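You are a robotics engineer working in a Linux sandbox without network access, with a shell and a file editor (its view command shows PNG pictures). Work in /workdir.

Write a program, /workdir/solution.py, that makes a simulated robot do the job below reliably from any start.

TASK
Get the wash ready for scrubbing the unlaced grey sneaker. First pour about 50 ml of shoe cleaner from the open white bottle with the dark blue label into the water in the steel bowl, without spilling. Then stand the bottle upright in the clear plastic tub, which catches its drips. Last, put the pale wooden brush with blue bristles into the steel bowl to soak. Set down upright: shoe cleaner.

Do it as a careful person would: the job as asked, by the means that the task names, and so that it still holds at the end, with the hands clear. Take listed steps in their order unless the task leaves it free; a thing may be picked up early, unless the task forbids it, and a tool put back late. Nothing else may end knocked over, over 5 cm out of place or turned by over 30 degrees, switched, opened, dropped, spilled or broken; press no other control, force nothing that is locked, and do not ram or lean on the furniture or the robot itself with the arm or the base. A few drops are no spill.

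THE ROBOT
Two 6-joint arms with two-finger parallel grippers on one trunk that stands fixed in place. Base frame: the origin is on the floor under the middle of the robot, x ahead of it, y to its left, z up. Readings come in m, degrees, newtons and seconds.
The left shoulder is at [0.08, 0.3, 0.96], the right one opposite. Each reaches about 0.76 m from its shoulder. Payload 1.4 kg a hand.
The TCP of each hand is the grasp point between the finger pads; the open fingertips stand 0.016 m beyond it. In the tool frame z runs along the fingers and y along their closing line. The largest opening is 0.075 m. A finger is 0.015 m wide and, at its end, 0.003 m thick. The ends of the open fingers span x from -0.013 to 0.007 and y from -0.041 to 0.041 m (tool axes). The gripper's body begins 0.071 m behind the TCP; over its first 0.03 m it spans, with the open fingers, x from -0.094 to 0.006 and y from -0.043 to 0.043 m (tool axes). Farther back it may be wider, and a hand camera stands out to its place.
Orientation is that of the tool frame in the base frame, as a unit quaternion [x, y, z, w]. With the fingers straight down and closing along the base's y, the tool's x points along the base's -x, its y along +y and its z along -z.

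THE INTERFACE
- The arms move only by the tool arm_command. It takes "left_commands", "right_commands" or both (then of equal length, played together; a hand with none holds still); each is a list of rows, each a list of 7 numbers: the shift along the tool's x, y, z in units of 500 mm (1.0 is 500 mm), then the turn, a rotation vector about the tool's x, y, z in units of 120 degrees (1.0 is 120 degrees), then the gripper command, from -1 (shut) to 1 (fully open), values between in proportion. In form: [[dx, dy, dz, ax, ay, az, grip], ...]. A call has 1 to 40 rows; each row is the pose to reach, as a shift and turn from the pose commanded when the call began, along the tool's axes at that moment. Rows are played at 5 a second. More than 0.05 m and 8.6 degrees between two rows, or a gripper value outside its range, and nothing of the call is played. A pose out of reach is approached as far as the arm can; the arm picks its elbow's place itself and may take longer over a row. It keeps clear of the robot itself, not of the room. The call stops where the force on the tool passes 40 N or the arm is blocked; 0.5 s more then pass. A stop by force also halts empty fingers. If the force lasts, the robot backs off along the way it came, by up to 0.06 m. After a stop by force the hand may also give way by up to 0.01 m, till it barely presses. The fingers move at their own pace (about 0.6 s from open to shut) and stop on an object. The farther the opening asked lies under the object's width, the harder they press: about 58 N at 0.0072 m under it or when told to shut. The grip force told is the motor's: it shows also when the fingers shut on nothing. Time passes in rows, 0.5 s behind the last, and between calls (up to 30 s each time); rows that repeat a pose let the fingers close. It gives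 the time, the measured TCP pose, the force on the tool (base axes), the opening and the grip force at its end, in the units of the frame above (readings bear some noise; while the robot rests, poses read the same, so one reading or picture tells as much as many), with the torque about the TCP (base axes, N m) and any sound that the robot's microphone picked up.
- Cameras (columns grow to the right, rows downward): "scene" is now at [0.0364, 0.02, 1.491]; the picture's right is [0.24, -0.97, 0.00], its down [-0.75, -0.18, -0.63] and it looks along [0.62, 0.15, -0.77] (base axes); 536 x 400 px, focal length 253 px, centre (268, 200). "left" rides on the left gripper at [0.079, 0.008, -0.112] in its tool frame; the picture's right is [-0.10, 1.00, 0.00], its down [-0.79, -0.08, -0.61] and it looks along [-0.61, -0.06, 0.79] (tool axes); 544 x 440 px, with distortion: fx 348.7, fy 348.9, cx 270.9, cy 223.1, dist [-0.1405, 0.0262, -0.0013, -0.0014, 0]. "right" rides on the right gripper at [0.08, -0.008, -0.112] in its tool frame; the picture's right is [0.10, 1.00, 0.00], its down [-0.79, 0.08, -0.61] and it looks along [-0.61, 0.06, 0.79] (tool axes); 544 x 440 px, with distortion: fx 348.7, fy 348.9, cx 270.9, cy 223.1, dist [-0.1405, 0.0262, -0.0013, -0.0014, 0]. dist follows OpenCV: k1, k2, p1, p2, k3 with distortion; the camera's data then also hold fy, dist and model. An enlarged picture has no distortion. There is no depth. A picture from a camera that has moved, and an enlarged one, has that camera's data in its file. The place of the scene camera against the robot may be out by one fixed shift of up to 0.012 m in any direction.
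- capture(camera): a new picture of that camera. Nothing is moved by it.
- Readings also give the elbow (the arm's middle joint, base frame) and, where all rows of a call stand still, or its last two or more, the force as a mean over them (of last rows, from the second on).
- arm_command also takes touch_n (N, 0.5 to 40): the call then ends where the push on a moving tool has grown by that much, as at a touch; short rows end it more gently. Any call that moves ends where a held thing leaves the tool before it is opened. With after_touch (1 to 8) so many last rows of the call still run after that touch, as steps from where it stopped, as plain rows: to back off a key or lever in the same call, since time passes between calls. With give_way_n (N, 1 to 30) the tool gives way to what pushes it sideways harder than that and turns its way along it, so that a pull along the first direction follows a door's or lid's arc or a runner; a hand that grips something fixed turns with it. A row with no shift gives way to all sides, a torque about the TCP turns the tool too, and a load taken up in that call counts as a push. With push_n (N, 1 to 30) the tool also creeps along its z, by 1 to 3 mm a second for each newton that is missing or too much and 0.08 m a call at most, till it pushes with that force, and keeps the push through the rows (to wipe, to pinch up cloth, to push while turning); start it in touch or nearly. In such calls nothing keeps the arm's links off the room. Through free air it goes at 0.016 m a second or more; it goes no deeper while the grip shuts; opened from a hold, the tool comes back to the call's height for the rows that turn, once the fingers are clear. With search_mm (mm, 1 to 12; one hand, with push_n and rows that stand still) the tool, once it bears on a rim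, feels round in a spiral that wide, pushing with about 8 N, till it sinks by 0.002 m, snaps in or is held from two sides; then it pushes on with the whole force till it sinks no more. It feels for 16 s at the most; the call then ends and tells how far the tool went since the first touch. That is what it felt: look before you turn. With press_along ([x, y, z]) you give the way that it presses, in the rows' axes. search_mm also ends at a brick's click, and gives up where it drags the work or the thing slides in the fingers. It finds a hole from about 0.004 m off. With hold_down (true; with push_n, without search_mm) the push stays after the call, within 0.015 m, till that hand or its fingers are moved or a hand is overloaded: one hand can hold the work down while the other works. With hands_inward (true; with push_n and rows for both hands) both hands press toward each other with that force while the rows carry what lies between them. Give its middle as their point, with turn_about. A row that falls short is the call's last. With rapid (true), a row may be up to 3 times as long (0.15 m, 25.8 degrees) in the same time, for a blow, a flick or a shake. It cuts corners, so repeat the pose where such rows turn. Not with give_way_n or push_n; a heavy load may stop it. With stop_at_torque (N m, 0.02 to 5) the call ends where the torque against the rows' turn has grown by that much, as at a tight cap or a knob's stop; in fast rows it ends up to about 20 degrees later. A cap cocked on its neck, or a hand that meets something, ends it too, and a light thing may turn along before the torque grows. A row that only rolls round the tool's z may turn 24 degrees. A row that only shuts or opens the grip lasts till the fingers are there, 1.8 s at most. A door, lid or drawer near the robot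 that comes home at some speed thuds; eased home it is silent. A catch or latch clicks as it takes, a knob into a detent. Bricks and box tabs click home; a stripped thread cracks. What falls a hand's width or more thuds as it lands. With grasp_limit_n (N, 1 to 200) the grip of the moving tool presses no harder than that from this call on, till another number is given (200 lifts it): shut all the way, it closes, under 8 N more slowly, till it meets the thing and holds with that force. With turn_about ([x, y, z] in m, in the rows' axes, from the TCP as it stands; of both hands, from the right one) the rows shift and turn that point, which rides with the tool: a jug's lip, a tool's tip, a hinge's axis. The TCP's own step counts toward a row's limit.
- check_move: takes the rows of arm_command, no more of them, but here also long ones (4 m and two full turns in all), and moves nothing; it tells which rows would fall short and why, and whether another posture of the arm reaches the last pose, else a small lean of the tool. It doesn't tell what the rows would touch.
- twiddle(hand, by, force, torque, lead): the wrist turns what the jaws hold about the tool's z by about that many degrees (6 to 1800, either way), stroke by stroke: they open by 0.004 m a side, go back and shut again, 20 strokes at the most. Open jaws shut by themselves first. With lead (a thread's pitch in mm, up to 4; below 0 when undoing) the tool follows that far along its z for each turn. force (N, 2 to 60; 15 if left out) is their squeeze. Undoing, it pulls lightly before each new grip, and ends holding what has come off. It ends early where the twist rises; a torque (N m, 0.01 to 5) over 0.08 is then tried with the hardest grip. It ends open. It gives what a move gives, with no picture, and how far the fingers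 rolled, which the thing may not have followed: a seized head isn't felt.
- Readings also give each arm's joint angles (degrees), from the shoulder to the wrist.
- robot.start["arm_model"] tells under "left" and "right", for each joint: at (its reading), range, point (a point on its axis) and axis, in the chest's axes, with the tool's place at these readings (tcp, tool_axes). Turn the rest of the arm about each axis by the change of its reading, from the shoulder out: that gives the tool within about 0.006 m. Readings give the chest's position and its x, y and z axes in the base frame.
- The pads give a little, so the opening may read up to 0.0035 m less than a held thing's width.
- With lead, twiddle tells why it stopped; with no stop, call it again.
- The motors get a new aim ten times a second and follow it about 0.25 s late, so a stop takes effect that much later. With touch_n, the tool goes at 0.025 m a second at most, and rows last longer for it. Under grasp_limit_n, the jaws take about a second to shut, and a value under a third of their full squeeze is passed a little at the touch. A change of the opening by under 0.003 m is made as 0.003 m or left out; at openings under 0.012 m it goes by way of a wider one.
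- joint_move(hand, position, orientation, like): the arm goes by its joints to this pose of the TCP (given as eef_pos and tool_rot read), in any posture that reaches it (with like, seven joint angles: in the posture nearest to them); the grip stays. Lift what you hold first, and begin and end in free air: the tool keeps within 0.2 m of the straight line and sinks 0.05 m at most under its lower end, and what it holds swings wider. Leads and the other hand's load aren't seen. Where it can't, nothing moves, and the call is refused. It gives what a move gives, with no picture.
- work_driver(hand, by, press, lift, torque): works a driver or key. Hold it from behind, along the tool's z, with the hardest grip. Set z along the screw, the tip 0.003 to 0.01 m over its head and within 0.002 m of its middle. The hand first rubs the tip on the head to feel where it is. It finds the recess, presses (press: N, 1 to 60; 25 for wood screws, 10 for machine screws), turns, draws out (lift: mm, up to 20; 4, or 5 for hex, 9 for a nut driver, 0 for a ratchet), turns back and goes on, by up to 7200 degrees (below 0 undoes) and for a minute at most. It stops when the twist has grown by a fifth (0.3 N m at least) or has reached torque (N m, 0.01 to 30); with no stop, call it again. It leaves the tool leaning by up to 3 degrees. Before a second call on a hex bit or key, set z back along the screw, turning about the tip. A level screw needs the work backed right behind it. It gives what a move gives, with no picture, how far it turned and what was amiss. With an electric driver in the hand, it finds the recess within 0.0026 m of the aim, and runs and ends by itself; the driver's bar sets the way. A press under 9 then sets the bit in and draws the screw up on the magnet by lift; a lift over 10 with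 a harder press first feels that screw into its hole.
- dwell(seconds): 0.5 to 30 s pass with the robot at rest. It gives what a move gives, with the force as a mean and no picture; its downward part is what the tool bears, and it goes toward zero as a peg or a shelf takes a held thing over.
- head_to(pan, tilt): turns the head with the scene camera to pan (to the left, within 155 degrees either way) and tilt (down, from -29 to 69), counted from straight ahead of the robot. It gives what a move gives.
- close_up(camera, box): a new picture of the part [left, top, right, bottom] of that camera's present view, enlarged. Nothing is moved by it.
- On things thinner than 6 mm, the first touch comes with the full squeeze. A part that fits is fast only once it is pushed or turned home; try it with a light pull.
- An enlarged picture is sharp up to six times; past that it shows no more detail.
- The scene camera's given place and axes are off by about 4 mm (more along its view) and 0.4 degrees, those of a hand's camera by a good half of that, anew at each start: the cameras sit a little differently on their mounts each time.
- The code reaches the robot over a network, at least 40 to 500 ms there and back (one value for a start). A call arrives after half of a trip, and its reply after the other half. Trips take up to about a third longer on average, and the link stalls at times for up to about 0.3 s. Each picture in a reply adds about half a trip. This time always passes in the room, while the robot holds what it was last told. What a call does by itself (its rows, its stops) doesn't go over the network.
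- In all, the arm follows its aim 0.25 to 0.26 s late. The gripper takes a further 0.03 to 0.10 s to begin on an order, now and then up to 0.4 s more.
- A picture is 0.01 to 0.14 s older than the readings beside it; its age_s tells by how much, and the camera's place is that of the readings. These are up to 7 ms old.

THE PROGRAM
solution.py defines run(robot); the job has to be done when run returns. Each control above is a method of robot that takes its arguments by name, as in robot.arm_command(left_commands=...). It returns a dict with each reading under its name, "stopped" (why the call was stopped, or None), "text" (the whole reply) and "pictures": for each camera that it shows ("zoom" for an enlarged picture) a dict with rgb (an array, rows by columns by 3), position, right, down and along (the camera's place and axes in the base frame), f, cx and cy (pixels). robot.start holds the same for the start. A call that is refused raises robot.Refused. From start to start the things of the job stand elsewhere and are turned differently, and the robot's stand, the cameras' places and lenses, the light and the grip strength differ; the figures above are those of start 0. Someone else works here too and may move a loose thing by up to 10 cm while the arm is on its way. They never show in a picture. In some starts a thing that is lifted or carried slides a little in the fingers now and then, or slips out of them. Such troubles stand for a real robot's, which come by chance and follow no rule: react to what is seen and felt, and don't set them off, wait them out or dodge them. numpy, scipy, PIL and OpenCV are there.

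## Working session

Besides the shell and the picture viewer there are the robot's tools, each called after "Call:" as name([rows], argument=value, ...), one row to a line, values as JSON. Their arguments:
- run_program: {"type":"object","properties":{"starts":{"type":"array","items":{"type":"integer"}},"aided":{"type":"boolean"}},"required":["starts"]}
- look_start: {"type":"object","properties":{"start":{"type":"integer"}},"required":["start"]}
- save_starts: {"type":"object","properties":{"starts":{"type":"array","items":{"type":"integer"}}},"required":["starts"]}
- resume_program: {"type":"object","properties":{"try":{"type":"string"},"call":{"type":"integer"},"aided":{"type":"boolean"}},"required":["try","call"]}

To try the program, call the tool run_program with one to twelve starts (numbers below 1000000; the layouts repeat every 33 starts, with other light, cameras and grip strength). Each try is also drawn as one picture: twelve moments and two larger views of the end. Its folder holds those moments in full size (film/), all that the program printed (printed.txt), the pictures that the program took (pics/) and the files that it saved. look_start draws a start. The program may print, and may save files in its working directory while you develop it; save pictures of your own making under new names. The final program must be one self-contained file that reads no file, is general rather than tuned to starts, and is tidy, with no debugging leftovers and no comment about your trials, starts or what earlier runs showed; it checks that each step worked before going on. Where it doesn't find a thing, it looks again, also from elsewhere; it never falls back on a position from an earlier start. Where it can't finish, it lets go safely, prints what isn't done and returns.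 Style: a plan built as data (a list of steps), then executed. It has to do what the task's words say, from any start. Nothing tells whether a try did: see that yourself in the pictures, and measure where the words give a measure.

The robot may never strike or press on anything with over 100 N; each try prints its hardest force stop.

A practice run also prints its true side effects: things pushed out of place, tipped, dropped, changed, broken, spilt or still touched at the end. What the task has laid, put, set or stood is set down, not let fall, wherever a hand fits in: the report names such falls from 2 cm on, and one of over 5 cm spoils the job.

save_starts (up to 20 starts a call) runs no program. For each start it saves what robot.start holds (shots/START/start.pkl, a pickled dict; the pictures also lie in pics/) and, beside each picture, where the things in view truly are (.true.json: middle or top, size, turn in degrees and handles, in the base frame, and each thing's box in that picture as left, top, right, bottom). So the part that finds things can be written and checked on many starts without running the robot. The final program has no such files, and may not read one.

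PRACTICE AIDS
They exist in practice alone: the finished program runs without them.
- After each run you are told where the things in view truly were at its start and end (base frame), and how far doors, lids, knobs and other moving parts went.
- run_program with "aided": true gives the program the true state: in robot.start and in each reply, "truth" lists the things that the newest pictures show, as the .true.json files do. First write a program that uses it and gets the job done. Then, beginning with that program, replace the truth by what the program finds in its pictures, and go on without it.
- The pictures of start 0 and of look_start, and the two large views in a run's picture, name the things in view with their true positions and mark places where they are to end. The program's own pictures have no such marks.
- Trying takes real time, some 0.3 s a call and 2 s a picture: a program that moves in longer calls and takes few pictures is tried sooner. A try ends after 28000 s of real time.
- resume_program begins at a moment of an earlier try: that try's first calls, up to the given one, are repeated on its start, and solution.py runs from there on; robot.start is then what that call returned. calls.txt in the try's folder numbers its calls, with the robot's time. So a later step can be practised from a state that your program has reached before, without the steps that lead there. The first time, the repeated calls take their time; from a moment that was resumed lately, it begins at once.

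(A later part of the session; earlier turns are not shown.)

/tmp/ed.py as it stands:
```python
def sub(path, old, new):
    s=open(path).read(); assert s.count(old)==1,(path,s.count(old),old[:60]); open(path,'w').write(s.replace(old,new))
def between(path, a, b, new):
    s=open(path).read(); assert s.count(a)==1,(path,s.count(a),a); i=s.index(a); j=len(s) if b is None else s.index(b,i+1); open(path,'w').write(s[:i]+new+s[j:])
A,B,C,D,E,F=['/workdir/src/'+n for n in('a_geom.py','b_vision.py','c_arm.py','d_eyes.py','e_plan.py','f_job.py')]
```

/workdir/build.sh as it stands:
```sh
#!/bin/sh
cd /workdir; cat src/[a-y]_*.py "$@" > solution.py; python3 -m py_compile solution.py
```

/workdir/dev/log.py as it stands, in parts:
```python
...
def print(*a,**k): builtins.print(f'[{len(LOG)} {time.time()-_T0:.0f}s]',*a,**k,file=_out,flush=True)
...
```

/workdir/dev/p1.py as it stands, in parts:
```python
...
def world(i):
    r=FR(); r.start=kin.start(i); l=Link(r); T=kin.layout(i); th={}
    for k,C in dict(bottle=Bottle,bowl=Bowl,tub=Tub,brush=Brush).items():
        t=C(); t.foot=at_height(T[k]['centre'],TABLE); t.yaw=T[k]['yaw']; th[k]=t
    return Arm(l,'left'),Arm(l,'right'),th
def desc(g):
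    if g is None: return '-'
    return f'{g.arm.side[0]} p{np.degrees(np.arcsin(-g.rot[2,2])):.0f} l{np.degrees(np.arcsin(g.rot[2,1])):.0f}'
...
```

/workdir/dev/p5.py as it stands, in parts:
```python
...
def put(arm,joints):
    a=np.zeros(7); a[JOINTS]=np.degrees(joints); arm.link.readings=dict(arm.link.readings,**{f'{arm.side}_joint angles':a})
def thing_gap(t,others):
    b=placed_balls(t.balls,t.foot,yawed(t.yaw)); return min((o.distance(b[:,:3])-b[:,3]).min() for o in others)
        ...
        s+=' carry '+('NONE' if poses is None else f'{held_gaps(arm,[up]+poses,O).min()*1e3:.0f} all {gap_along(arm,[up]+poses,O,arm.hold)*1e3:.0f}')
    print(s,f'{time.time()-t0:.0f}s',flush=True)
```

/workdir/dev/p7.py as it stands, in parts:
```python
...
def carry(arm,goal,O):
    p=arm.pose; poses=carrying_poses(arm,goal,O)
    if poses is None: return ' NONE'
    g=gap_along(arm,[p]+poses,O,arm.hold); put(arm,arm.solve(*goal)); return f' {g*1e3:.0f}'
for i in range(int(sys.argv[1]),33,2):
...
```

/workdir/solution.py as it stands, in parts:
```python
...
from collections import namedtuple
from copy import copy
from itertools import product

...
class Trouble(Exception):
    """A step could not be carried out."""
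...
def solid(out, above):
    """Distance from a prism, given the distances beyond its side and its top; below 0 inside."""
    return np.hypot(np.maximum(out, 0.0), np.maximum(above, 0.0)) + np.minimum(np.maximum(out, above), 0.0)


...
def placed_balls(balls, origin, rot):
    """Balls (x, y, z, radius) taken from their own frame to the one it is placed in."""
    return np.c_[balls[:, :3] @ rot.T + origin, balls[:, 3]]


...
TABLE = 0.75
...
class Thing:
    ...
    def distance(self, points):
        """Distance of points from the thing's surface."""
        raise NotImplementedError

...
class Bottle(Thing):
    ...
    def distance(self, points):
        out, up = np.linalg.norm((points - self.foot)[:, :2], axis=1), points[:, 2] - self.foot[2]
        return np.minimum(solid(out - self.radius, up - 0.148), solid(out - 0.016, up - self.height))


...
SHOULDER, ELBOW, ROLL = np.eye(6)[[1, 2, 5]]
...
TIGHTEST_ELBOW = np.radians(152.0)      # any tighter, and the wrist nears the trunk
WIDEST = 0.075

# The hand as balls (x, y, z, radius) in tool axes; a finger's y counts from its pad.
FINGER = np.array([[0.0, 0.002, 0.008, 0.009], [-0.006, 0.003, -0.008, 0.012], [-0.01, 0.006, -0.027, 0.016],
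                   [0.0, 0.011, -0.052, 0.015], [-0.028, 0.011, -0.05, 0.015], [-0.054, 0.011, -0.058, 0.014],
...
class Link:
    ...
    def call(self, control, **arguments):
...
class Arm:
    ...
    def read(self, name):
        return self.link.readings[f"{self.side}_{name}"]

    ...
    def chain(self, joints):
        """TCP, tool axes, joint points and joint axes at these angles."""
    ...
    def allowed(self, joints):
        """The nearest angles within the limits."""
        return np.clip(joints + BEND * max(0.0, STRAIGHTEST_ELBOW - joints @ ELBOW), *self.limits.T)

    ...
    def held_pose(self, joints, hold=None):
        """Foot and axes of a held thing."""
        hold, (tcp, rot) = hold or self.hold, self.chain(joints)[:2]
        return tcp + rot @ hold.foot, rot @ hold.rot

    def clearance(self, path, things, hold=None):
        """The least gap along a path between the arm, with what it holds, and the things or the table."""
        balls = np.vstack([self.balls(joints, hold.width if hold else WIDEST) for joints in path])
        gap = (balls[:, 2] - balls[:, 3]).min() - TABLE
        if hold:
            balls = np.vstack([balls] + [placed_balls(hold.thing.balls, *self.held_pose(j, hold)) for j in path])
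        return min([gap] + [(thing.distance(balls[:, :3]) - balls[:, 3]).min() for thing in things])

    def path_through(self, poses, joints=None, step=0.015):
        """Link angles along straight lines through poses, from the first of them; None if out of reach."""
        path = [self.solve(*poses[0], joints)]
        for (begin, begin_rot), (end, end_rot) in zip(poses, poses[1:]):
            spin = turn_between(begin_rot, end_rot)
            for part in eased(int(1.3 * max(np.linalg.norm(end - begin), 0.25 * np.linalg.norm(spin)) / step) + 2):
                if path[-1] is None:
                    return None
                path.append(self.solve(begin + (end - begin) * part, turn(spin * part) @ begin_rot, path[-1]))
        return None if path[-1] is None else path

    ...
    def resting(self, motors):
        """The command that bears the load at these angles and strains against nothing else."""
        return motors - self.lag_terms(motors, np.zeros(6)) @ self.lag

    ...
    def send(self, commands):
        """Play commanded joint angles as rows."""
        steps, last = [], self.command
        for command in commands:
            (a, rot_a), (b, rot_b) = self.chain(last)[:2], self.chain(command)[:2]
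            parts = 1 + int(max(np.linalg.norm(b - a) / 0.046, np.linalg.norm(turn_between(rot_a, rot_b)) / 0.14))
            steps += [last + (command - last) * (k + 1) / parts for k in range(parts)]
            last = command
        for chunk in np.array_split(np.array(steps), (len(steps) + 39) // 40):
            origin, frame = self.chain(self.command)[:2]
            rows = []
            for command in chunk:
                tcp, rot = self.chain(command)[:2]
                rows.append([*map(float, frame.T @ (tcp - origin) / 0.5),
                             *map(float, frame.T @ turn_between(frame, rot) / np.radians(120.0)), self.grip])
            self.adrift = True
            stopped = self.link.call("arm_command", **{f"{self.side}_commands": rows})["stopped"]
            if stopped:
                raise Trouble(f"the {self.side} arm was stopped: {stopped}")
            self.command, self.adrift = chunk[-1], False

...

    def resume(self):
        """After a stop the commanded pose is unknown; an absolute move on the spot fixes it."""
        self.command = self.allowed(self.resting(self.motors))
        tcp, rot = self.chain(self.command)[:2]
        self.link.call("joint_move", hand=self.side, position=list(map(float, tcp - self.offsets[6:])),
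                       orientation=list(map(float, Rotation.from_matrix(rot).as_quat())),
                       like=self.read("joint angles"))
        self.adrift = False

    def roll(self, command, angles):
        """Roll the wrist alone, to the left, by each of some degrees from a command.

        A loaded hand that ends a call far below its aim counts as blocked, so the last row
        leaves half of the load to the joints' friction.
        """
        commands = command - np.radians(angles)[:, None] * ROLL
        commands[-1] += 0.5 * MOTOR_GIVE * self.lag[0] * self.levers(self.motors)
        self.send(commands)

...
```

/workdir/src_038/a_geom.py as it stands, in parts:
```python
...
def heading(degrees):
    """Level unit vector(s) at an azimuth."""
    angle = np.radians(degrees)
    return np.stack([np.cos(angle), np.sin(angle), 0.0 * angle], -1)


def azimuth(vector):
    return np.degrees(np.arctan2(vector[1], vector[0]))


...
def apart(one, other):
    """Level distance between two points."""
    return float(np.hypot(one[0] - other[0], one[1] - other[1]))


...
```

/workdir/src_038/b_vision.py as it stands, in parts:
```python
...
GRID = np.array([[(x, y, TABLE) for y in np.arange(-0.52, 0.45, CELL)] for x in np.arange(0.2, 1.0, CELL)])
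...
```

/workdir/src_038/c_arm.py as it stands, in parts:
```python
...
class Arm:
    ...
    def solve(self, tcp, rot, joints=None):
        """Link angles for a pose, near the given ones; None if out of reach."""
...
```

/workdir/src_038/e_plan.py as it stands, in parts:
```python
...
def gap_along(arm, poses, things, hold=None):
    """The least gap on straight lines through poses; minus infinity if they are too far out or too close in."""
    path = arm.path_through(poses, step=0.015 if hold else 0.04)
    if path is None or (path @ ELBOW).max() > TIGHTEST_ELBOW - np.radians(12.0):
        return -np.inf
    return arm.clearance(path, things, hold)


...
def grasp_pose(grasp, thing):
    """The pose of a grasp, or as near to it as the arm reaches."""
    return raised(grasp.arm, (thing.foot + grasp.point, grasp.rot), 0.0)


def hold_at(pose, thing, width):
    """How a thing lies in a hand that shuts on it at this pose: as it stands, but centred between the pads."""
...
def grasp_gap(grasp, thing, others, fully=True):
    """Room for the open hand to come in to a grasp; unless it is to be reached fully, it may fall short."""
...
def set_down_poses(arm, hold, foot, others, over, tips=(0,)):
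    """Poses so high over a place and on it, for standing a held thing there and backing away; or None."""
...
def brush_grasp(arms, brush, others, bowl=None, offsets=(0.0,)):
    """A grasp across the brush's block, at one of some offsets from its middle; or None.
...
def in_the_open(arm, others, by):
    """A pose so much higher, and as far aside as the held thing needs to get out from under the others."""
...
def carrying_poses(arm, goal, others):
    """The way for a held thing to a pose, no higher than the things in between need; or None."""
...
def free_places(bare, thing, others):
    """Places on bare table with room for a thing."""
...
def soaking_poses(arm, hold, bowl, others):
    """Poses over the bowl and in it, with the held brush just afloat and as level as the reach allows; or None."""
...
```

```bash
cd /workdir && python3 - <<'E'
exec(open('/tmp/ed.py').read())
sub(C,"WIDEST = 0.075\n","""WIDEST = 0.075
DECK_FRONT, DECK_TOP = 0.165, 0.88      # the robot's own deck, and the posts on it that bear the arms
POST_RADIUS, POST_TOP = 0.065, 1.0
""")
between(C,"    def clearance(self","    def path_through",'''    def from_body(self, points):
        """Distance of points from the robot's deck and from this arm's post."""
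        out = np.linalg.norm((points - self.base)[:, :2], axis=1)
        return np.minimum(solid(points[:, 0] - DECK_FRONT, points[:, 2] - DECK_TOP),
                          solid(out - POST_RADIUS, points[:, 2] - POST_TOP))

    def clearance(self, path, things, hold=None):
        """The least gap along a path between the arm, with what it holds, and the things, the table or the robot."""
        balls = np.vstack([self.balls(joints, hold.width if hold else WIDEST) for joints in path])
        gap = (balls[:, 2] - balls[:, 3]).min() - TABLE
        if hold:
            balls = np.vstack([balls] + [placed_balls(hold.thing.balls, *self.held_pose(j, hold)) for j in path])
        distances = [self.from_body] + [thing.distance for thing in things]
        return min([gap] + [(distance(balls[:, :3]) - balls[:, 3]).min() for distance in distances])

''')
sub(C,'''            stopped = self.link.call("arm_command", **{f"{self.side}_commands": rows})["stopped"]
            if stopped:
                raise Trouble(f"the {self.side} arm was stopped: {stopped}")
''','''            reply = self.link.call("arm_command", **{f"{self.side}_commands": rows})
            if reply["stopped"] or "out of reach" in reply["text"]:
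                raise Trouble(f"the {self.side} arm was stopped: {reply['stopped'] or 'it cannot get there'}")
''')
between(C,"    def resume(self","    def roll(self",'''    def resume(self):
        """After a stop the commanded pose is unknown; an absolute move on the spot, or just above it, fixes it."""
        for lift in np.radians([0.0, 1.5, 3.0, 6.0]):
            self.command = self.allowed(self.resting(self.motors) - SHOULDER * lift)
            tcp, rot = self.chain(self.command)[:2]
            with suppress(Trouble):
                self.link.call("joint_move", hand=self.side, position=list(map(float, tcp - self.offsets[6:])),
                               orientation=list(map(float, Rotation.from_matrix(rot).as_quat())),
                               like=self.read("joint angles"))
                self.adrift = False
                return
        raise Trouble(f"the {self.side} arm cannot be moved")

''')
sub(A,"from copy import copy\n","from contextlib import suppress\nfrom copy import copy\n")
E
grep -n "def between" -A8 /tmp/ed.py; ./build.sh; sed -n '/def from_body/,/def path_through/p;/def resume/,/def roll(/p' solution.py; cat dev/p1.py | head -30
```

```text
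3:def between(path, a, b, new):
4-    s=open(path).read(); assert s.count(a)==1,(path,s.count(a),a); i=s.index(a); j=len(s) if b is None else s.index(b,i+1); open(path,'w').write(s[:i]+new+s[j:])
5-A,B,C,D,E,F=['/workdir/src/'+n for n in('a_geom.py','b_vision.py','c_arm.py','d_eyes.py','e_plan.py','f_job.py')]
    def from_body(self, points):
        """Distance of points from the robot's deck and from this arm's post."""
        out = np.linalg.norm((points - self.base)[:, :2], axis=1)
        return np.minimum(solid(points[:, 0] - DECK_FRONT, points[:, 2] - DECK_TOP),
                          solid(out - POST_RADIUS, points[:, 2] - POST_TOP))

    def clearance(self, path, things, hold=None):
        """The least gap along a path between the arm, with what it holds, and the things, the table or the robot."""
        balls = np.vstack([self.balls(joints, hold.width if hold else WIDEST) for joints in path])
        gap = (balls[:, 2] - balls[:, 3]).min() - TABLE
        if hold:
            balls = np.vstack([balls] + [placed_balls(hold.thing.balls, *self.held_pose(j, hold)) for j in path])
        distances = [self.from_body] + [thing.distance for thing in things]
        return min([gap] + [(distance(balls[:, :3]) - balls[:, 3]).min() for distance in distances])

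    def path_through(self, poses, joints=None, step=0.015):
    def resume(self):
        """After a stop the commanded pose is unknown; an absolute move on the spot, or just above it, fixes it."""
        for lift in np.radians([0.0, 1.5, 3.0, 6.0]):
            self.command = self.allowed(self.resting(self.motors) - SHOULDER * lift)
            tcp, rot = self.chain(self.command)[:2]
            with suppress(Trouble):
                self.link.call("joint_move", hand=self.side, position=list(map(float, tcp - self.offsets[6:])),
                               orientation=list(map(float, Rotation.from_matrix(rot).as_quat())),
                               like=self.read("joint angles"))
                self.adrift = False
                return
        raise Trouble(f"the {self.side} arm cannot be moved")

    def roll(self, command, angles):
from lib import *
import time; sys.path.insert(0,'/workdir'); import kin
class FR: Refused=Exception
def world(i):
    r=FR(); r.start=kin.start(i); l=Link(r); T=kin.layout(i); th={}
    for k,C in dict(bottle=Bottle,bowl=Bowl,tub=Tub,brush=Brush).items():
        t=C(); t.foot=at_height(T[k]['centre'],TABLE); t.yaw=T[k]['yaw']; th[k]=t
    return Arm(l,'left'),Arm(l,'right'),th
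def desc(g):
    if g is None: return '-'
    return f'{g.arm.side[0]} p{np.degrees(np.arcsin(-g.rot[2,2])):.0f} l{np.degrees(np.arcsin(g.rot[2,1])):.0f}'
if __name__=='__main__':
  for i in range(33):
    t0=time.time(); L,R,th=world(i); B,W,T,C=[th[k] for k in('bottle','bowl','tub','brush')]
    g=body_grasp(R,B,[W,T,C]); s=f'{i:2d} R{apart(B.foot,R.base):.3f} body {desc(g)}'
    if g: s+=f' gap {grasp_gap(g,B,[W,T,C])*1e3:.0f}'
    else:
        n=neck_grasp([L,R],B,[W,T,C]); s+=f' neck {desc(n)}'+(f' gap {grasp_gap(n,B,[W,T,C],False)*1e3:.0f} short {(grasp_pose(n,B)[0]-B.foot)@unit(at_height(n.rot[:,2],0))*-1e3:.0f}' if n else '')
        g=Grasp(R,0.108*UP,tool_axes(0,22),0.061,0.01); B.foot=np.array([0.65,-0.3,TABLE])
    h=hold_at(grasp_pose(g,B),B,0.061); pp=pouring_poses(R,h,W,[W,T,C]); sd=set_down_poses(R,h,T.foot,[W,C],0.06)
    s+=' | pour '+('-' if pp is None else f'sw{azimuth(pp[2][1][:,2])-R.bearing(W.foot):.0f} z{rolled(pp[2],45)[0][2]:.3f} gap {gap_along(R,pp+[rolled(pp[2],32),rolled(pp[2],64)],[W,T,C],h)*1e3:.0f}')+f' tub {sd is not None}'
    B.foot=T.foot.copy()
    b=brush_grasp([L,R],C,[W,T,B],W); s+=f' | brush {desc(b)}'
    if b: sps=soaking_poses(b.arm,hold_at(grasp_pose(b,C),C,0.041),W,[W,T,B]); sp=sps[1]; s+=f' gap {grasp_gap(b,C,[W,T,B])*1e3:.0f} soak p{np.degrees(np.arcsin(-sp[1][2,2])):.0f} z{sp[0][2]:.3f} gap {gap_along(b.arm,sps,[W,T,B])*1e3:.0f}'
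    print(s,f'{time.time()-t0:.1f}s')
```

```bash
cd /workdir && cat > dev/p8.py <<'E'
from p5 import *
rng=np.random.default_rng(int(sys.argv[1]))
def carry(arm,goal,O):
    p=arm.pose; poses=carrying_poses(arm,goal,O)
    if poses is None: return ' NONE'
    g=gap_along(arm,[p]+poses,O,arm.hold); put(arm,arm.solve(*goal)); return f' {g*1e3:.0f}'
def brush_case(i,foot,yaw):
    L,R,th=world(i); B,W,T,C=[th[k] for k in('bottle','bowl','tub','brush')]; B.foot=T.foot.copy(); O=[W,T,B]; C.foot,C.yaw=foot,yaw
    t0=time.time(); s=f'{i} brush {foot[:2].round(3)} yaw {yaw:.0f} d {apart(C.foot,W.foot):.3f}'
    b=brush_grasp([L,R],C,O,W)
    if not b:
        n=brush_grasp([L,R],C,O,offsets=(0.0,0.035))
        if not n: return s+f' NO GRASP {time.time()-t0:.0f}s'
        arm=n.arm; p=grasp_pose(n,C); put(arm,arm.solve(*p)); arm.hold=hold_at(arm.pose,C,n.width); put(arm,arm.solve(*in_the_open(arm,O,0.025))); s+=f' shift {desc(n)}'
        bare=np.ones(GRID.shape[:2],bool); bare[GRID[...,0]>0.78]=False; bare[GRID[...,0]<0.3]=False; moved=copy(C)
        for k,place in enumerate(sorted(free_places(bare,C,O),key=lambda q: apart(q,C.foot)+3*max(0,apart(q,L.base)-0.48))[:80]):
            poses=set_down_poses(arm,arm.hold,place,O,over=0.025)
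            if poses:
                moved.foot,moved.yaw=place,azimuth(poses[1][1]@arm.hold.rot[:,0])
                b=brush_grasp([L,R],moved,O,W)
                if b: break
        else: return s+f' NO PLACE {time.time()-t0:.0f}s'
        s+=f' place {k}'+carry(arm,poses[0],O); arm.hold=None; C=moved
    arm=b.arm; p=grasp_pose(b,C); put(arm,arm.solve(*p)); arm.hold=hold_at(arm.pose,C,0.041); up=in_the_open(arm,O,0.025); put(arm,arm.solve(*up))
    return s+f' | {desc(b)} gap {grasp_gap(b,C,O)*1e3:.0f} carry'+carry(arm,soaking_poses(arm,arm.hold,W,O)[0],O)+f' {time.time()-t0:.0f}s'
if __name__=='__main__':
  if sys.argv[1]=='0': print(brush_case(21,np.array([0.348,0.07,TABLE]),18.0))
  for i in range(int(sys.argv[1]),33,2):
    L,R,th=world(i); B,W,T,C=[th[k] for k in('bottle','bowl','tub','brush')]; f0,y0=C.foot.copy(),C.yaw
    if f0[0]>0.46: continue
    for rep in range(4):
      for _ in range(300):
        C.foot=f0+rng.uniform(0.06,0.1)*heading(rng.uniform(80,280)); C.yaw=y0+rng.uniform(-10,10)
        if thing_gap(C,[W,T,B])>0.01: break
      print(brush_case(i,C.foot,C.yaw),flush=True)
E
cd dev; (OMP_NUM_THREADS=1 timeout 570 python p8.py 0 > /tmp/p8_0.txt 2>&1 & OMP_NUM_THREADS=1 timeout 570 python p8.py 1 > /tmp/p8_1.txt 2>&1; wait); cat /tmp/p8_0.txt /tmp/p8_1.txt
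```

```text
21 brush [0.348 0.07 ] yaw 18 d 0.167 | l p70 l0 gap 16 carry 23 1s
4 brush [0.384 0.019] yaw 104 d 0.217 | l p60 l0 gap 20 carry 21 0s
4 brush [ 0.415 -0.097] yaw 121 d 0.277 | l p60 l0 gap 20 carry 26 0s
4 brush [ 0.384 -0.104] yaw 114 d 0.301 | l p60 l0 gap 20 carry 19 0s
4 brush [ 0.399 -0.13 ] yaw 103 d 0.314 | l p60 l0 gap 20 carry 19 0s
8 brush [ 0.404 -0.01 ] yaw -73 d 0.227 | l p60 l0 gap 20 carry 21 0s
8 brush [0.355 0.073] yaw -83 d 0.200 | l p60 l0 gap 20 carry 21 0s
8 brush [0.37  0.018] yaw -71 d 0.225 | l p60 l0 gap 20 carry 23 0s
8 brush [0.346 0.087] yaw -64 d 0.200 | l p60 l0 gap 20 carry 18 0s
10 brush [ 0.36  -0.056] yaw 169 d 0.287 | l p70 l0 gap 19 carry 25 1s
10 brush [0.358 0.037] yaw 159 d 0.214 | l p60 l0 gap 20 carry 19 0s
10 brush [ 0.35  -0.004] yaw 162 d 0.250 | l p70 l0 gap 19 carry 22 0s
10 brush [ 0.422 -0.074] yaw 175 d 0.277 | l p60 l0 gap 20 carry 25 0s
14 brush [ 0.375 -0.019] yaw -18 d 0.278 | l p60 l0 gap 20 carry 24 0s
14 brush [0.376 0.044] yaw -16 d 0.228 | l p60 l0 gap 20 carry 20 0s
14 brush [0.392 0.077] yaw -12 d 0.194 | l p60 l0 gap 20 carry 32 0s
14 brush [ 0.422 -0.059] yaw -8 d 0.290 | l p60 l0 gap 20 carry 26 1s
16 brush [ 0.328 -0.071] yaw 170 d 0.263 | l p80 l0 gap 19 carry 24 1s
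16 brush [0.321 0.065] yaw 178 d 0.174 | l p80 l0 gap 11 carry 29 5s
16 brush [0.292 0.07 ] yaw 170 d 0.198 | r p80 l0 gap 19 carry 25 4s
16 brush [0.308 0.062] yaw 171 d 0.187 | l p80 l0 gap 14 carry 29 2s
22 brush [ 0.377 -0.05 ] yaw -54 d 0.217 | l p60 l0 gap 20 carry 22 0s
22 brush [ 0.439 -0.172] yaw -60 d 0.312 | l p60 l0 gap 20 carry 25 1s
22 brush [ 0.383 -0.132] yaw -48 d 0.288 | l p60 l0 gap 20 carry 26 1s
22 brush [ 0.442 -0.182] yaw -57 d 0.321 | l p50 l0 gap 21 carry 26 0s
24 brush [ 0.332 -0.05 ] yaw 171 d 0.311 | l p80 l0 gap 19 carry 26 1s
24 brush [ 0.305 -0.005] yaw 166 d 0.290 | l p90 l0 gap 19 carry 24 0s
24 brush [ 0.323 -0.027] yaw 167 d 0.297 | l p80 l0 gap 19 carry 25 0s
24 brush [ 0.35  -0.075] yaw 165 d 0.324 | l p70 l0 gap 19 carry 18 0s
28 brush [0.412 0.057] yaw 181 d 0.139 | l p50 l0 gap 21 carry 31 1s
28 brush [ 0.44  -0.135] yaw 166 d 0.267 | l p60 l0 gap 20 carry 25 0s
28 brush [ 0.444 -0.132] yaw 185 d 0.263 | l p50 l0 gap 21 carry 24 0s
28 brush [ 0.439 -0.104] yaw 184 d 0.239 | l p60 l0 gap 20 carry 22 0s
3 brush [ 0.363 -0.103] yaw -162 d 0.296 | l p60 l0 gap 20 carry 25 1s
3 brush [0.285 0.037] yaw -157 d 0.235 | l p80 l0 gap 19 carry 19 1s
3 brush [0.275 0.006] yaw -154 d 0.262 | l p70 l0 gap 19 carry 22 1s
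3 brush [ 0.324 -0.07 ] yaw -154 d 0.285 | l p70 l0 gap 19 carry 23 1s
5 brush [ 0.373 -0.08 ] yaw 168 d 0.311 | l p60 l0 gap 20 carry 26 1s
5 brush [0.389 0.057] yaw 170 d 0.188 | l p60 l0 gap 20 carry 32 1s
5 brush [0.366 0.032] yaw 177 d 0.222 | l p70 l0 gap 19 carry 19 0s
5 brush [ 0.341 -0.014] yaw 182 d 0.274 | l p70 l0 gap 19 carry 22 0s
7 brush [ 0.37  -0.104] yaw 87 d 0.274 | l p60 l0 gap 20 carry 25 1s
7 brush [0.413 0.032] yaw 95 d 0.162 | r p40 l0 gap 22 carry 30 7s
7 brush [0.422 0.045] yaw 88 d 0.149 | r p40 l0 gap 15 carry 23 9s
7 brush [ 0.356 -0.069] yaw 94 d 0.262 | l p60 l0 gap 20 carry 25 0s
11 brush [ 0.395 -0.06 ] yaw 121 d 0.236 | l p60 l0 gap 20 carry 21 0s
11 brush [ 0.401 -0.084] yaw 129 d 0.257 | l p60 l0 gap 20 carry 23 0s
11 brush [0.4   0.008] yaw 129 d 0.171 | l p90 l0 gap 19 carry 32 0s
11 brush [ 0.376 -0.057] yaw 127 d 0.240 | l p60 l0 gap 20 carry 23 0s
17 brush [ 0.395 -0.094] yaw -71 d 0.313 | l p60 l0 gap 20 carry 26 1s
17 brush [0.381 0.046] yaw -69 d 0.195 | l p60 l0 gap 20 carry 20 0s
17 brush [0.417 0.032] yaw -68 d 0.188 | l p60 l0 gap 20 carry 32 1s
17 brush [ 0.4   -0.126] yaw -76 d 0.342 | l p60 l0 gap 20 carry 19 0s
19 brush [ 0.415 -0.082] yaw 26 d 0.263 | l p60 l0 gap 20 carry 22 1s
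19 brush [ 0.389 -0.032] yaw 36 d 0.237 | l p60 l0 gap 20 carry 18 1s
19 brush [0.416 0.093] yaw 30 d 0.139 | l p60 l0 gap 20 carry 23 1s
19 brush [0.358 0.026] yaw 32 d 0.223 | l p60 l0 gap 20 carry 32 0s
21 brush [ 0.304 -0.06 ] yaw 29 d 0.301 | l p60 l0 gap 20 carry 23 1s
21 brush [ 0.333 -0.116] yaw 24 d 0.341 | l p70 l0 gap 19 carry 19 0s
21 brush [ 0.313 -0.081] yaw 15 d 0.316 | l p80 l0 gap 19 carry 23 1s
21 brush [0.35  0.068] yaw 28 d 0.167 | l p70 l0 gap 19 carry 21 0s
23 brush [0.347 0.028] yaw -134 d 0.245 | l p60 l0 gap 20 carry 20 0s
23 brush [0.369 0.079] yaw -132 d 0.190 | l p60 l0 gap 20 carry 31 0s
23 brush [0.366 0.044] yaw -132 d 0.221 | l p60 l0 gap 20 carry 32 1s
23 brush [ 0.35  -0.029] yaw -132 d 0.293 | l p60 l0 gap 20 carry 23 0s
29 brush [ 0.336 -0.021] yaw -14 d 0.277 | l p70 l0 gap 19 carry 23 0s
29 brush [ 0.327 -0.017] yaw -7 d 0.279 | l p80 l0 gap 19 carry 23 0s
29 brush [0.339 0.014] yaw -19 d 0.248 | l p70 l0 gap 19 carry 22 0s
29 brush [0.35  0.103] yaw -18 d 0.181 | l p70 l0 gap 19 carry 31 0s
```

```bash
cd /workdir && cat runs/0{2[3-9],3[0-8]}_*/printed.txt | grep Trouble | sed 's/stopped in row [0-9]*//; s/; the commanded.*//' | sort | uniq -c | sort -rn | cut -c1-190; cd dev; (OMP_NUM_THREADS=1 timeout 570 python p7.py 0 > /tmp/p7_0.txt 2>&1 & OMP_NUM_THREADS=1 timeout 570 python p7.py 1 > /tmp/p7_1.txt 2>&1; wait); sort -n /tmp/p7_0.txt /tmp/p7_1.txt
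```

```text
     24 Trouble while trying to bring the bottle within reach: there is no free place for the shoe cleaner bottle.
     18 Trouble while trying to put the brush into the bowl: the steel bowl is not to be seen.
      7 Trouble while trying to take the brush: joint_move was refused: it found no way there; nothing moved.
      7 Trouble while trying to stand the bottle in the tub: the brush is not to be seen.
      6 Trouble while trying to pour the cleaner into the bowl: the right arm was stopped:  (right hand): the held thing left the tool
      4 Trouble while trying to take the brush: the brush is not where it was.
      3 Trouble while letting go: joint_move was refused: it found no way there; nothing moved.
      2 Trouble while trying to take the brush: the left arm does not follow.
      2 Trouble while trying to take the bottle: the right arm was stopped:  (right hand): the held thing left the tool
      2 Trouble while trying to take the bottle: the brush has been moved.
      2 Trouble while trying to put the brush into the bowl: the left arm was stopped:  (left hand): the held thing left the tool
      2 Trouble while trying to bring the bottle within reach: the left arm was stopped:  (left hand): the held thing left the tool
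      1 Trouble while trying to take the brush: the fingers have missed the brush.
      1 Trouble while trying to take the bottle: the fingers do not get round the shoe cleaner bottle.
      1 Trouble while trying to stand the bottle in the tub: the shoe cleaner bottle is not to be seen.
      1 Trouble while trying to stand the bottle in the tub: the brush has been moved.
      1 Trouble while trying to put the brush into the bowl: the steel bowl has been moved.
      1 Trouble while trying to put the brush into the bowl: the right arm was stopped:  (right hand): the held thing left the tool
      1 Trouble while trying to pour the cleaner into the bowl: the right arm was stopped:  (right hand): the arm was blocked
      1 Trouble while trying to pour the cleaner into the bowl: the hand cannot reach the steel bowl with that grip.
      1 Trouble while letting go: the left arm does not follow.
 0 neck l p20 l0 lift [-0.  0. 25.] 43 | body lift [-0. -0. 25.] to bowl 20 to tub 21 | brush l p60 l0 lift [-0.  0. 25.] 33 3s
 1 neck l p11 l0 lift [-6.  2. 25.] 33 | body lift [-0. -0. 25.] to bowl 23 to tub 21 | brush l p76 l10 lift [-1.  0. 25.] 32 9s
 2 | body lift [-0. -0. 25.] to bowl 20 to tub 21 | brush l p80 l0 lift [-1.  0. 25.] 33 2s
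 3 | body lift [-0. -0. 25.] to bowl 23 to tub 21 | brush l p60 l0 lift [-0.  0. 25.] 18 2s
 4 neck l p13 l0 lift [-7.  2. 25.] 38 | body lift [-0. -0. 25.] to bowl 18 to tub 21 | brush l p60 l0 lift [-0.  0. 25.] 21 3s
 5 | body lift [-2. -1. 25.] to bowl 19 to tub 21 | brush l p60 l0 lift [-0. -0. 25.] 22 2s
 6 | body lift [-1. -0. 25.] to bowl 21 to tub 21 | brush l p49 l10 lift [-0.  0. 25.] 18 9s
 7 neck r p7 l0 lift [-5. -2. 25.] 20 | body lift [-0. -0. 25.] to bowl 20 to tub 21 | brush l p80 l0 lift [-0.  0. 25.] 32 3s
 8 | body lift [-4. -1. 25.] to bowl 23 to tub 21 | brush l p90 l0 lift [-0.  0. 25.] 26 3s
 9 neck l p28 l0 lift [-0.  0. 25.] 31 | body lift [-0. -0. 25.] to bowl 22 to tub 21 | brush l p60 l0 lift [-1.  1. 25.] 24 2s
10 | body lift [-0. -0. 25.] to bowl 19 to tub 21 | brush l p60 l0 lift [-0. -0. 25.] 20 2s
11 | body lift [-0. -0. 25.] to bowl 23 to tub 21 | brush l p70 l0 lift [-0.  0. 25.] 33 2s
12 neck r p-5 l0 lift [-2. -1. 25.] 29 | body lift [-0. -0. 25.] to bowl 23 to tub 21 | brush r p60 l0 lift [-0.  0. 25.] 27 3s
13 neck l p28 l0 lift [-0.  0. 25.] 28 | body lift [-0. -0. 25.] to bowl 20 to tub 21 | brush l p60 l0 lift [-4.  4. 25.] 25 2s
14 neck l p20 l0 lift [-0.  0. 25.] 27 | body lift [-0. -0. 25.] to bowl 21 to tub 21 | brush l p60 l0 lift [-0. -0. 25.] 22 4s
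15 neck l p28 l0 lift [-0.  0. 25.] 20 | body lift [-0. -0. 25.] to bowl 19 to tub 21 | brush l p60 l0 lift [-0.  0. 25.] 20 3s
16 | body lift [-0. -0. 25.] to bowl 20 to tub 21 | brush l p70 l0 lift [-0. -0. 25.] 32 2s
17 | body lift [-0. -0. 25.] to bowl 20 to tub 21 | brush l p60 l0 lift [-0.  0. 25.] 22 3s
18 | body lift [-0. -0. 25.] to bowl 22 to tub 21 | brush l p59 l10 lift [-0.  0. 25.] 16 4s
19 | body lift [-0. -0. 25.] to bowl 20 to tub 21 | brush l p60 l0 lift [-0.  0. 25.] 29 2s
20 | body lift [-0. -0. 25.] to bowl 21 to tub 21 | brush l p40 l0 lift [-0.  0. 25.] 24 3s
21 | body lift [-0. -0. 25.] to bowl 24 to tub 21 | brush l p70 l0 lift [-0.  0. 25.] 22 3s
22 | body lift [-0. -0. 25.] to bowl 19 to tub 21 | brush l p60 l0 lift [-0.  0. 25.] 21 2s
23 | body lift [-4. -2. 25.] to bowl 24 to tub 21 | brush l p60 l0 lift [-0.  0. 25.] 21 3s
24 neck l p28 l0 lift [-0.  0. 25.] 32 | body lift [-0. -0. 25.] to bowl 23 to tub 21 | brush l p60 l0 lift [-0. -0. 25.] 24 3s
25 neck l p13 l0 lift [-1.  0. 25.] 43 | body lift [-0. -0. 25.] to bowl 21 to tub 21 | brush l p80 l0 lift [-2.  1. 25.] 32 3s
26 neck l p13 l0 lift [-2.  1. 25.] 43 | body lift [-0. -0. 25.] to bowl 21 to tub 21 | brush l p54 l-20 lift [-3.  2. 25.] 32 10s
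27 | body lift [-0. -0. 25.] to bowl 24 to tub 21 | brush l p62 l20 lift [-0.  0. 25.] 32 7s
28 neck l p20 l0 lift [-7.  2. 25.] 28 | body lift [-0. -0. 25.] to bowl 19 to tub 21 | brush l p60 l0 lift [-0.  0. 25.] 32 2s
29 neck l p28 l0 lift [-0.  0. 25.] 41 | body lift [-0. -0. 25.] to bowl 20 to tub 21 | brush l p60 l0 lift [-0. -0. 25.] 19 2s
30 | body lift [-1. -0. 25.] to bowl 24 to tub 21 | brush r p60 l0 lift [-0. -0. 25.] 26 3s
31 neck l p9 l0 lift [-5.  2. 25.] 35 | body lift [-0. -0. 25.] to bowl 20 to tub 21 | brush r p59 l-10 lift [-0. -0. 25.] 27 13s
32 | body lift [-0. -0. 25.] to bowl 19 to tub 21 | brush l p60 l0 lift [-4.  4. 25.] 19 2s
```

```bash
cd /workdir && ./build.sh && awk 'length>120' solution.py; rm -rf src_042; cp -r src src_042
```

```text
(no output)
```

Call:
run_program(starts=[2001,2011,2012,2013,2014,2015,2016,2017,2018,2019,2020,2021])

```text
start 2001: the program ran to its end; ended at 305 s after 137 calls; force stops 0; side effects: none; picture: runs/042_start2001/film.png
truly, at the start (base frame, m): shoe cleaner bottle middle [0.689, -0.022, 0.844], turned -32.0 degrees; steel bowl middle [0.445, 0.206, 0.793], turned -130.0 degrees; plastic tub middle [0.6, -0.148, 0.77], turned -64.0 degrees; wooden block brush middle [0.354, -0.025, 0.772], turned 21.0 degrees; shoelace middle [0.43, 0.479, 0.752]; unlaced sneaker middle [0.613, 0.35, 0.814], turned 157.0 degrees; horsehair brush middle [0.791, 0.267, 0.771], turned 1.0 degrees
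truly, at the end (base frame, m): shoe cleaner bottle middle [0.599, -0.148, 0.848], turned -30.0 degrees; steel bowl middle [0.445, 0.206, 0.793], turned -130.0 degrees; plastic tub middle [0.6, -0.148, 0.77], turned -64.0 degrees; wooden block brush middle [0.446, 0.203, 0.801], turned -13.0 degrees; shoelace middle [0.43, 0.479, 0.752]; unlaced sneaker middle [0.613, 0.35, 0.814], turned 157.0 degrees
Done: about 49 ml poured, the bottle is in the tub, the brush is in the bowl.

start 2011: the program ran to its end; ended at 307 s after 155 calls; force stops 0; side effects: none; picture: runs/042_start2011/film.png
truly, at the start (base frame, m): shoe cleaner bottle middle [0.772, 0.024, 0.844], turned 132.0 degrees; steel bowl middle [0.58, 0.113, 0.793], turned -45.0 degrees; plastic tub middle [0.746, -0.221, 0.77], turned 172.0 degrees; wooden block brush middle [0.587, -0.139, 0.772], turned 105.0 degrees; shoelace middle [0.536, 0.443, 0.752]; unlaced sneaker middle [0.719, 0.314, 0.814], turned 157.0 degrees
truly, at the end (base frame, m): shoe cleaner bottle middle [0.748, -0.22, 0.848], turned 115.0 degrees; steel bowl middle [0.58, 0.113, 0.793], turned -45.0 degrees; plastic tub middle [0.746, -0.221, 0.77], turned 173.0 degrees; wooden block brush middle [0.591, 0.117, 0.801], turned 73.0 degrees; shoelace middle [0.536, 0.443, 0.752]
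Done: about 49 ml poured, the bottle is in the tub, the brush is in the bowl.

start 2012: the program ran to its end; ended at 244 s after 128 calls; force stops 0; side effects: none; picture: runs/042_start2012/film.png
truly, at the start (base frame, m): shoe cleaner bottle middle [0.621, 0.089, 0.844], turned -162.0 degrees; steel bowl middle [0.489, 0.218, 0.793], turned 49.0 degrees; plastic tub middle [0.738, -0.203, 0.77], turned 27.0 degrees; wooden block brush middle [0.486, -0.096, 0.772], turned 3.0 degrees; shoelace middle [0.501, 0.479, 0.752]; unlaced sneaker middle [0.684, 0.35, 0.814], turned 157.0 degrees
truly, at the end (base frame, m): shoe cleaner bottle middle [0.739, -0.203, 0.848], turned 173.0 degrees; steel bowl middle [0.489, 0.218, 0.793], turned 49.0 degrees; plastic tub middle [0.738, -0.203, 0.77], turned 27.0 degrees; wooden block brush middle [0.49, 0.214, 0.801], turned -12.0 degrees; shoelace middle [0.501, 0.479, 0.752]; unlaced sneaker middle [0.684, 0.35, 0.814], turned 157.0 degrees
truly, parts that move: small spray bottle trigger turns from 0 (shut) to 20 (open) degrees: -0 at the start, -0 to -0 on the way, -0 at the end
Done: about 50 ml poured, the bottle is in the tub, the brush is in the bowl.

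start 2013: the program ran to its end; ended at 359 s after 157 calls; force stops 0; side effects: none; picture: runs/042_start2013/film.png
truly, at the start (base frame, m): shoe cleaner bottle middle [0.728, 0.037, 0.844], turned -22.0 degrees; steel bowl middle [0.573, 0.153, 0.793], turned 46.0 degrees; plastic tub middle [0.709, -0.17, 0.77], turned 20.0 degrees; wooden block brush middle [0.549, -0.031, 0.772], turned 154.0 degrees; shoelace middle [0.501, 0.479, 0.752]; unlaced sneaker middle [0.684, 0.35, 0.814], turned 157.0 degrees
truly, at the end (base frame, m): shoe cleaner bottle middle [0.709, -0.168, 0.848], turned -63.0 degrees; steel bowl middle [0.573, 0.153, 0.793], turned 46.0 degrees; plastic tub middle [0.709, -0.17, 0.77], turned 20.0 degrees; wooden block brush middle [0.577, 0.154, 0.801], turned 165.0 degrees; shoelace middle [0.501, 0.479, 0.752]; unlaced sneaker middle [0.684, 0.35, 0.814], turned 157.0 degrees
Done: about 49 ml poured, the bottle is in the tub, the brush is in the bowl.

start 2014: the program ran to its end; ended at 332 s after 153 calls; force stops 0; side effects: none; picture: runs/042_start2014/film.png
truly, at the start (base frame, m): shoe cleaner bottle middle [0.795, 0.111, 0.844], turned 151.0 degrees; steel bowl middle [0.574, 0.187, 0.793], turned -125.0 degrees; plastic tub middle [0.723, -0.182, 0.77], turned -118.0 degrees; wooden block brush middle [0.514, 0.037, 0.772], turned 138.0 degrees; shoelace middle [0.571, 0.479, 0.752]; unlaced sneaker middle [0.754, 0.35, 0.814], turned 157.0 degrees
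truly, at the end (base frame, m): shoe cleaner bottle middle [0.725, -0.182, 0.848], turned 121.0 degrees; steel bowl middle [0.574, 0.187, 0.793], turned -125.0 degrees; plastic tub middle [0.723, -0.182, 0.77], turned -118.0 degrees; wooden block brush middle [0.571, 0.184, 0.801], turned 142.0 degrees; shoelace middle [0.571, 0.479, 0.752]
Done: about 51 ml poured, the bottle is in the tub, the brush is in the bowl.

start 2015: the program ran to its end; ended at 810 s after 414 calls; force stops 0; side effects: scrub brush on the floor; scrub brush was dropped, not set down; picture: runs/042_start2015/film.png
truly, at the start (base frame, m): shoe cleaner bottle middle [0.665, 0.08, 0.844], turned 119.0 degrees; steel bowl middle [0.515, 0.2, 0.793], turned -120.0 degrees; plastic tub middle [0.658, -0.215, 0.77], turned 67.0 degrees; wooden block brush middle [0.461, -0.027, 0.772], turned 81.0 degrees; shoelace middle [0.501, 0.479, 0.752]; unlaced sneaker middle [0.684, 0.35, 0.814], turned 157.0 degrees
truly, at the end (base frame, m): shoe cleaner bottle middle [0.661, -0.213, 0.848], turned 84.0 degrees; steel bowl middle [0.515, 0.2, 0.793], turned -120.0 degrees; plastic tub middle [0.658, -0.215, 0.77], turned 67.0 degrees; wooden block brush middle [0.504, 0.162, 0.02], turned -9.0 degrees; shoelace middle [0.501, 0.479, 0.752]; unlaced sneaker middle [0.684, 0.35, 0.814], turned 157.0 degrees
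Trouble while trying to put the brush into the bowl: the left arm was stopped: stopped in row 9 (left hand): the held thing left the tool; the commanded pose is now the measured one.
Trouble while trying to put the brush into the bowl: the left arm cannot reach there.
Trouble while trying to put the brush into the bowl: the brush is not to be seen.
Trouble while trying to put the brush into the bowl: the brush is not to be seen.
Trouble while trying to put the brush into the bowl: the brush is not to be seen.
Trouble while trying to put the brush into the bowl: the brush is not to be seen.
Trouble while trying to put the brush into the bowl: the brush is not to be seen.
Trouble while trying to put the brush into the bowl: the brush is not to be seen.
Trouble while trying to put the brush into the bowl: the brush is not to be seen.
Not done: put the brush into the bowl; leave the bottle standing in the tub.

start 2016: the program ran to its end; ended at 267 s after 135 calls; force stops 0; side effects: none; picture: runs/042_start2016/film.png
truly, at the start (base frame, m): shoe cleaner bottle middle [0.699, -0.02, 0.844], turned 107.0 degrees; steel bowl middle [0.48, 0.169, 0.793], turned -146.0 degrees; plastic tub middle [0.619, -0.264, 0.77], turned -8.0 degrees; wooden block brush middle [0.363, -0.023, 0.772], turned -155.0 degrees; shoelace middle [0.465, 0.443, 0.752]; unlaced sneaker middle [0.648, 0.314, 0.814], turned 157.0 degrees
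truly, at the end (base frame, m): shoe cleaner bottle middle [0.62, -0.265, 0.848], turned 86.0 degrees; steel bowl middle [0.48, 0.169, 0.793], turned -146.0 degrees; plastic tub middle [0.619, -0.264, 0.77], turned -8.0 degrees; wooden block brush middle [0.483, 0.173, 0.801], turned 164.0 degrees; shoelace middle [0.465, 0.443, 0.752]; unlaced sneaker middle [0.648, 0.314, 0.814], turned 157.0 degrees
Done: about 49 ml poured, the bottle is in the tub, the brush is in the bowl.

start 2017: the program ran to its end; ended at 307 s after 151 calls; force stops 0; side effects: none; picture: runs/042_start2017/film.png
truly, at the start (base frame, m): shoe cleaner bottle middle [0.765, 0.048, 0.844], turned -128.0 degrees; steel bowl middle [0.566, 0.136, 0.793], turned 132.0 degrees; plastic tub middle [0.688, -0.163, 0.77], turned 160.0 degrees; wooden block brush middle [0.443, -0.043, 0.772], turned 113.0 degrees; shoelace middle [0.536, 0.443, 0.752]; unlaced sneaker middle [0.719, 0.314, 0.814], turned 157.0 degrees
truly, at the end (base frame, m): shoe cleaner bottle middle [0.693, -0.164, 0.848], turned -159.0 degrees; steel bowl middle [0.566, 0.136, 0.793], turned 132.0 degrees; plastic tub middle [0.688, -0.163, 0.77], turned 159.0 degrees; wooden block brush middle [0.571, 0.137, 0.801], turned 162.0 degrees; shoelace middle [0.536, 0.443, 0.752]
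Done: about 49 ml poured, the bottle is in the tub, the brush is in the bowl.

start 2018: the program ran to its end; ended at 374 s after 129 calls; force stops 0; side effects: cleaner is still touched; picture: runs/042_start2018/film.png
truly, at the start (base frame, m): shoe cleaner bottle middle [0.684, 0.082, 0.844], turned 125.0 degrees; steel bowl middle [0.515, 0.197, 0.793], turned -145.0 degrees; plastic tub middle [0.606, -0.148, 0.77], turned 56.0 degrees; wooden block brush middle [0.412, -0.018, 0.772], turned 172.0 degrees; shoelace middle [0.501, 0.479, 0.752]; unlaced sneaker middle [0.684, 0.35, 0.814], turned 157.0 degrees
truly, at the end (base frame, m): shoe cleaner bottle middle [0.599, -0.149, 0.851], turned 118.0 degrees; steel bowl middle [0.515, 0.197, 0.793], turned -145.0 degrees; plastic tub middle [0.6, -0.142, 0.77], turned 52.0 degrees; wooden block brush middle [0.412, -0.018, 0.772], turned 172.0 degrees; shoelace middle [0.501, 0.479, 0.752]; shoe stacker middle [0.98, -0.073, 0.824], turned -47.0 degrees; laced sneaker middle [0.973, -0.079, 0.805], turned 51.0 degrees; microfibre cloth middle [0.931, 0.087, 0.762], its own corners [[0.921, 0.001, 0.757], [0.896, 0.14, 0.768], [0.997, 0.185, 0.752], [0.852, 0.133, 0.768]], 44% lying open; unlaced sneaker middle [0.684, 0.35, 0.814], turned 157.0 degrees
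Trouble while trying to stand the bottle in the tub: the right arm does not follow.
Trouble while trying to stand the bottle in the tub: there is no free place for the shoe cleaner bottle.
Trouble while trying to stand the bottle in the tub: there is no free place for the shoe cleaner bottle.
Trouble while trying to stand the bottle in the tub: there is no free place for the shoe cleaner bottle.
Trouble while trying to stand the bottle in the tub: there is no free place for the shoe cleaner bottle.
Trouble while trying to stand the bottle in the tub: there is no free place for the shoe cleaner bottle.
Trouble while trying to stand the bottle in the tub: there is no free place for the shoe cleaner bottle.
Trouble while trying to stand the bottle in the tub: there is no free place for the shoe cleaner bottle.
Trouble while letting go: there is no free place for the shoe cleaner bottle.
Trouble while letting go: there is no free place for the shoe cleaner bottle.
Trouble while letting go: there is no free place for the shoe cleaner bottle.
Not done: stand the bottle in the tub; bring the brush within reach; take the brush; put the brush into the bowl; leave the bottle standing in the tub.

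start 2019: the program ran to its end; ended at 314 s after 131 calls; force stops 0; side effects: none; picture: runs/042_start2019/film.png
truly, at the start (base frame, m): shoe cleaner bottle middle [0.708, 0.076, 0.844], turned -142.0 degrees; steel bowl middle [0.54, 0.222, 0.793], turned -95.0 degrees; plastic tub middle [0.714, -0.201, 0.77], turned -117.0 degrees; wooden block brush middle [0.563, -0.086, 0.772], turned 87.0 degrees; shoelace middle [0.536, 0.514, 0.752]; unlaced sneaker middle [0.719, 0.385, 0.814], turned 157.0 degrees
truly, at the end (base frame, m): shoe cleaner bottle middle [0.717, -0.201, 0.848], turned -156.0 degrees; steel bowl middle [0.54, 0.222, 0.793], turned -95.0 degrees; plastic tub middle [0.714, -0.201, 0.77], turned -117.0 degrees; wooden block brush middle [0.545, 0.215, 0.801], turned -177.0 degrees; shoelace middle [0.536, 0.514, 0.752]
Done: about 50 ml poured, the bottle is in the tub, the brush is in the bowl.

start 2020: the program ran to its end; ended at 481 s after 191 calls; force stops 0; side effects: none; picture: runs/042_start2020/film.png
truly, at the start (base frame, m): shoe cleaner bottle middle [0.787, -0.093, 0.844], turned 0.0 degrees; steel bowl middle [0.564, 0.09, 0.793], turned 50.0 degrees; plastic tub middle [0.651, -0.185, 0.77], turned 92.0 degrees; wooden block brush middle [0.44, -0.034, 0.772], turned 86.0 degrees; shoelace middle [0.501, 0.408, 0.752]; unlaced sneaker middle [0.684, 0.279, 0.814], turned 157.0 degrees
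truly, at the end (base frame, m): shoe cleaner bottle middle [0.655, -0.186, 0.848], turned -4.0 degrees; steel bowl middle [0.564, 0.09, 0.793], turned 50.0 degrees; plastic tub middle [0.651, -0.185, 0.77], turned 92.0 degrees; wooden block brush middle [0.566, 0.093, 0.801], turned 157.0 degrees; shoelace middle [0.501, 0.408, 0.752]; unlaced sneaker middle [0.684, 0.279, 0.814], turned 157.0 degrees
Trouble while trying to bring the bottle within reach: the right arm was stopped: stopped in row 5 (right hand): the held thing left the tool; the commanded pose is now the measured one.
Trouble while trying to bring the bottle within reach: the right arm was stopped: stopped in row 7 (right hand): the held thing left the tool; the commanded pose is now the measured one.
Done: about 51 ml poured, the bottle is in the tub, the brush is in the bowl.

start 2021: the program ran to its end; ended at 286 s after 138 calls; force stops 0; side effects: none; picture: runs/042_start2021/film.png
truly, at the start (base frame, m): shoe cleaner bottle middle [0.738, -0.019, 0.844], turned 5.0 degrees; steel bowl middle [0.521, 0.185, 0.793], turned -126.0 degrees; plastic tub middle [0.642, -0.133, 0.77], turned 171.0 degrees; wooden block brush middle [0.424, 0.054, 0.772], turned -74.0 degrees; shoelace middle [0.501, 0.479, 0.752]; unlaced sneaker middle [0.684, 0.35, 0.814], turned 157.0 degrees
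truly, at the end (base frame, m): shoe cleaner bottle middle [0.642, -0.133, 0.848], turned 19.0 degrees; steel bowl middle [0.521, 0.185, 0.793], turned -126.0 degrees; plastic tub middle [0.642, -0.133, 0.77], turned 171.0 degrees; wooden block brush middle [0.523, 0.181, 0.801], turned -15.0 degrees; shoelace middle [0.501, 0.479, 0.752]; unlaced sneaker middle [0.684, 0.35, 0.814], turned 157.0 degrees
Done: about 49 ml poured, the bottle is in the tub, the brush is in the bowl.
```

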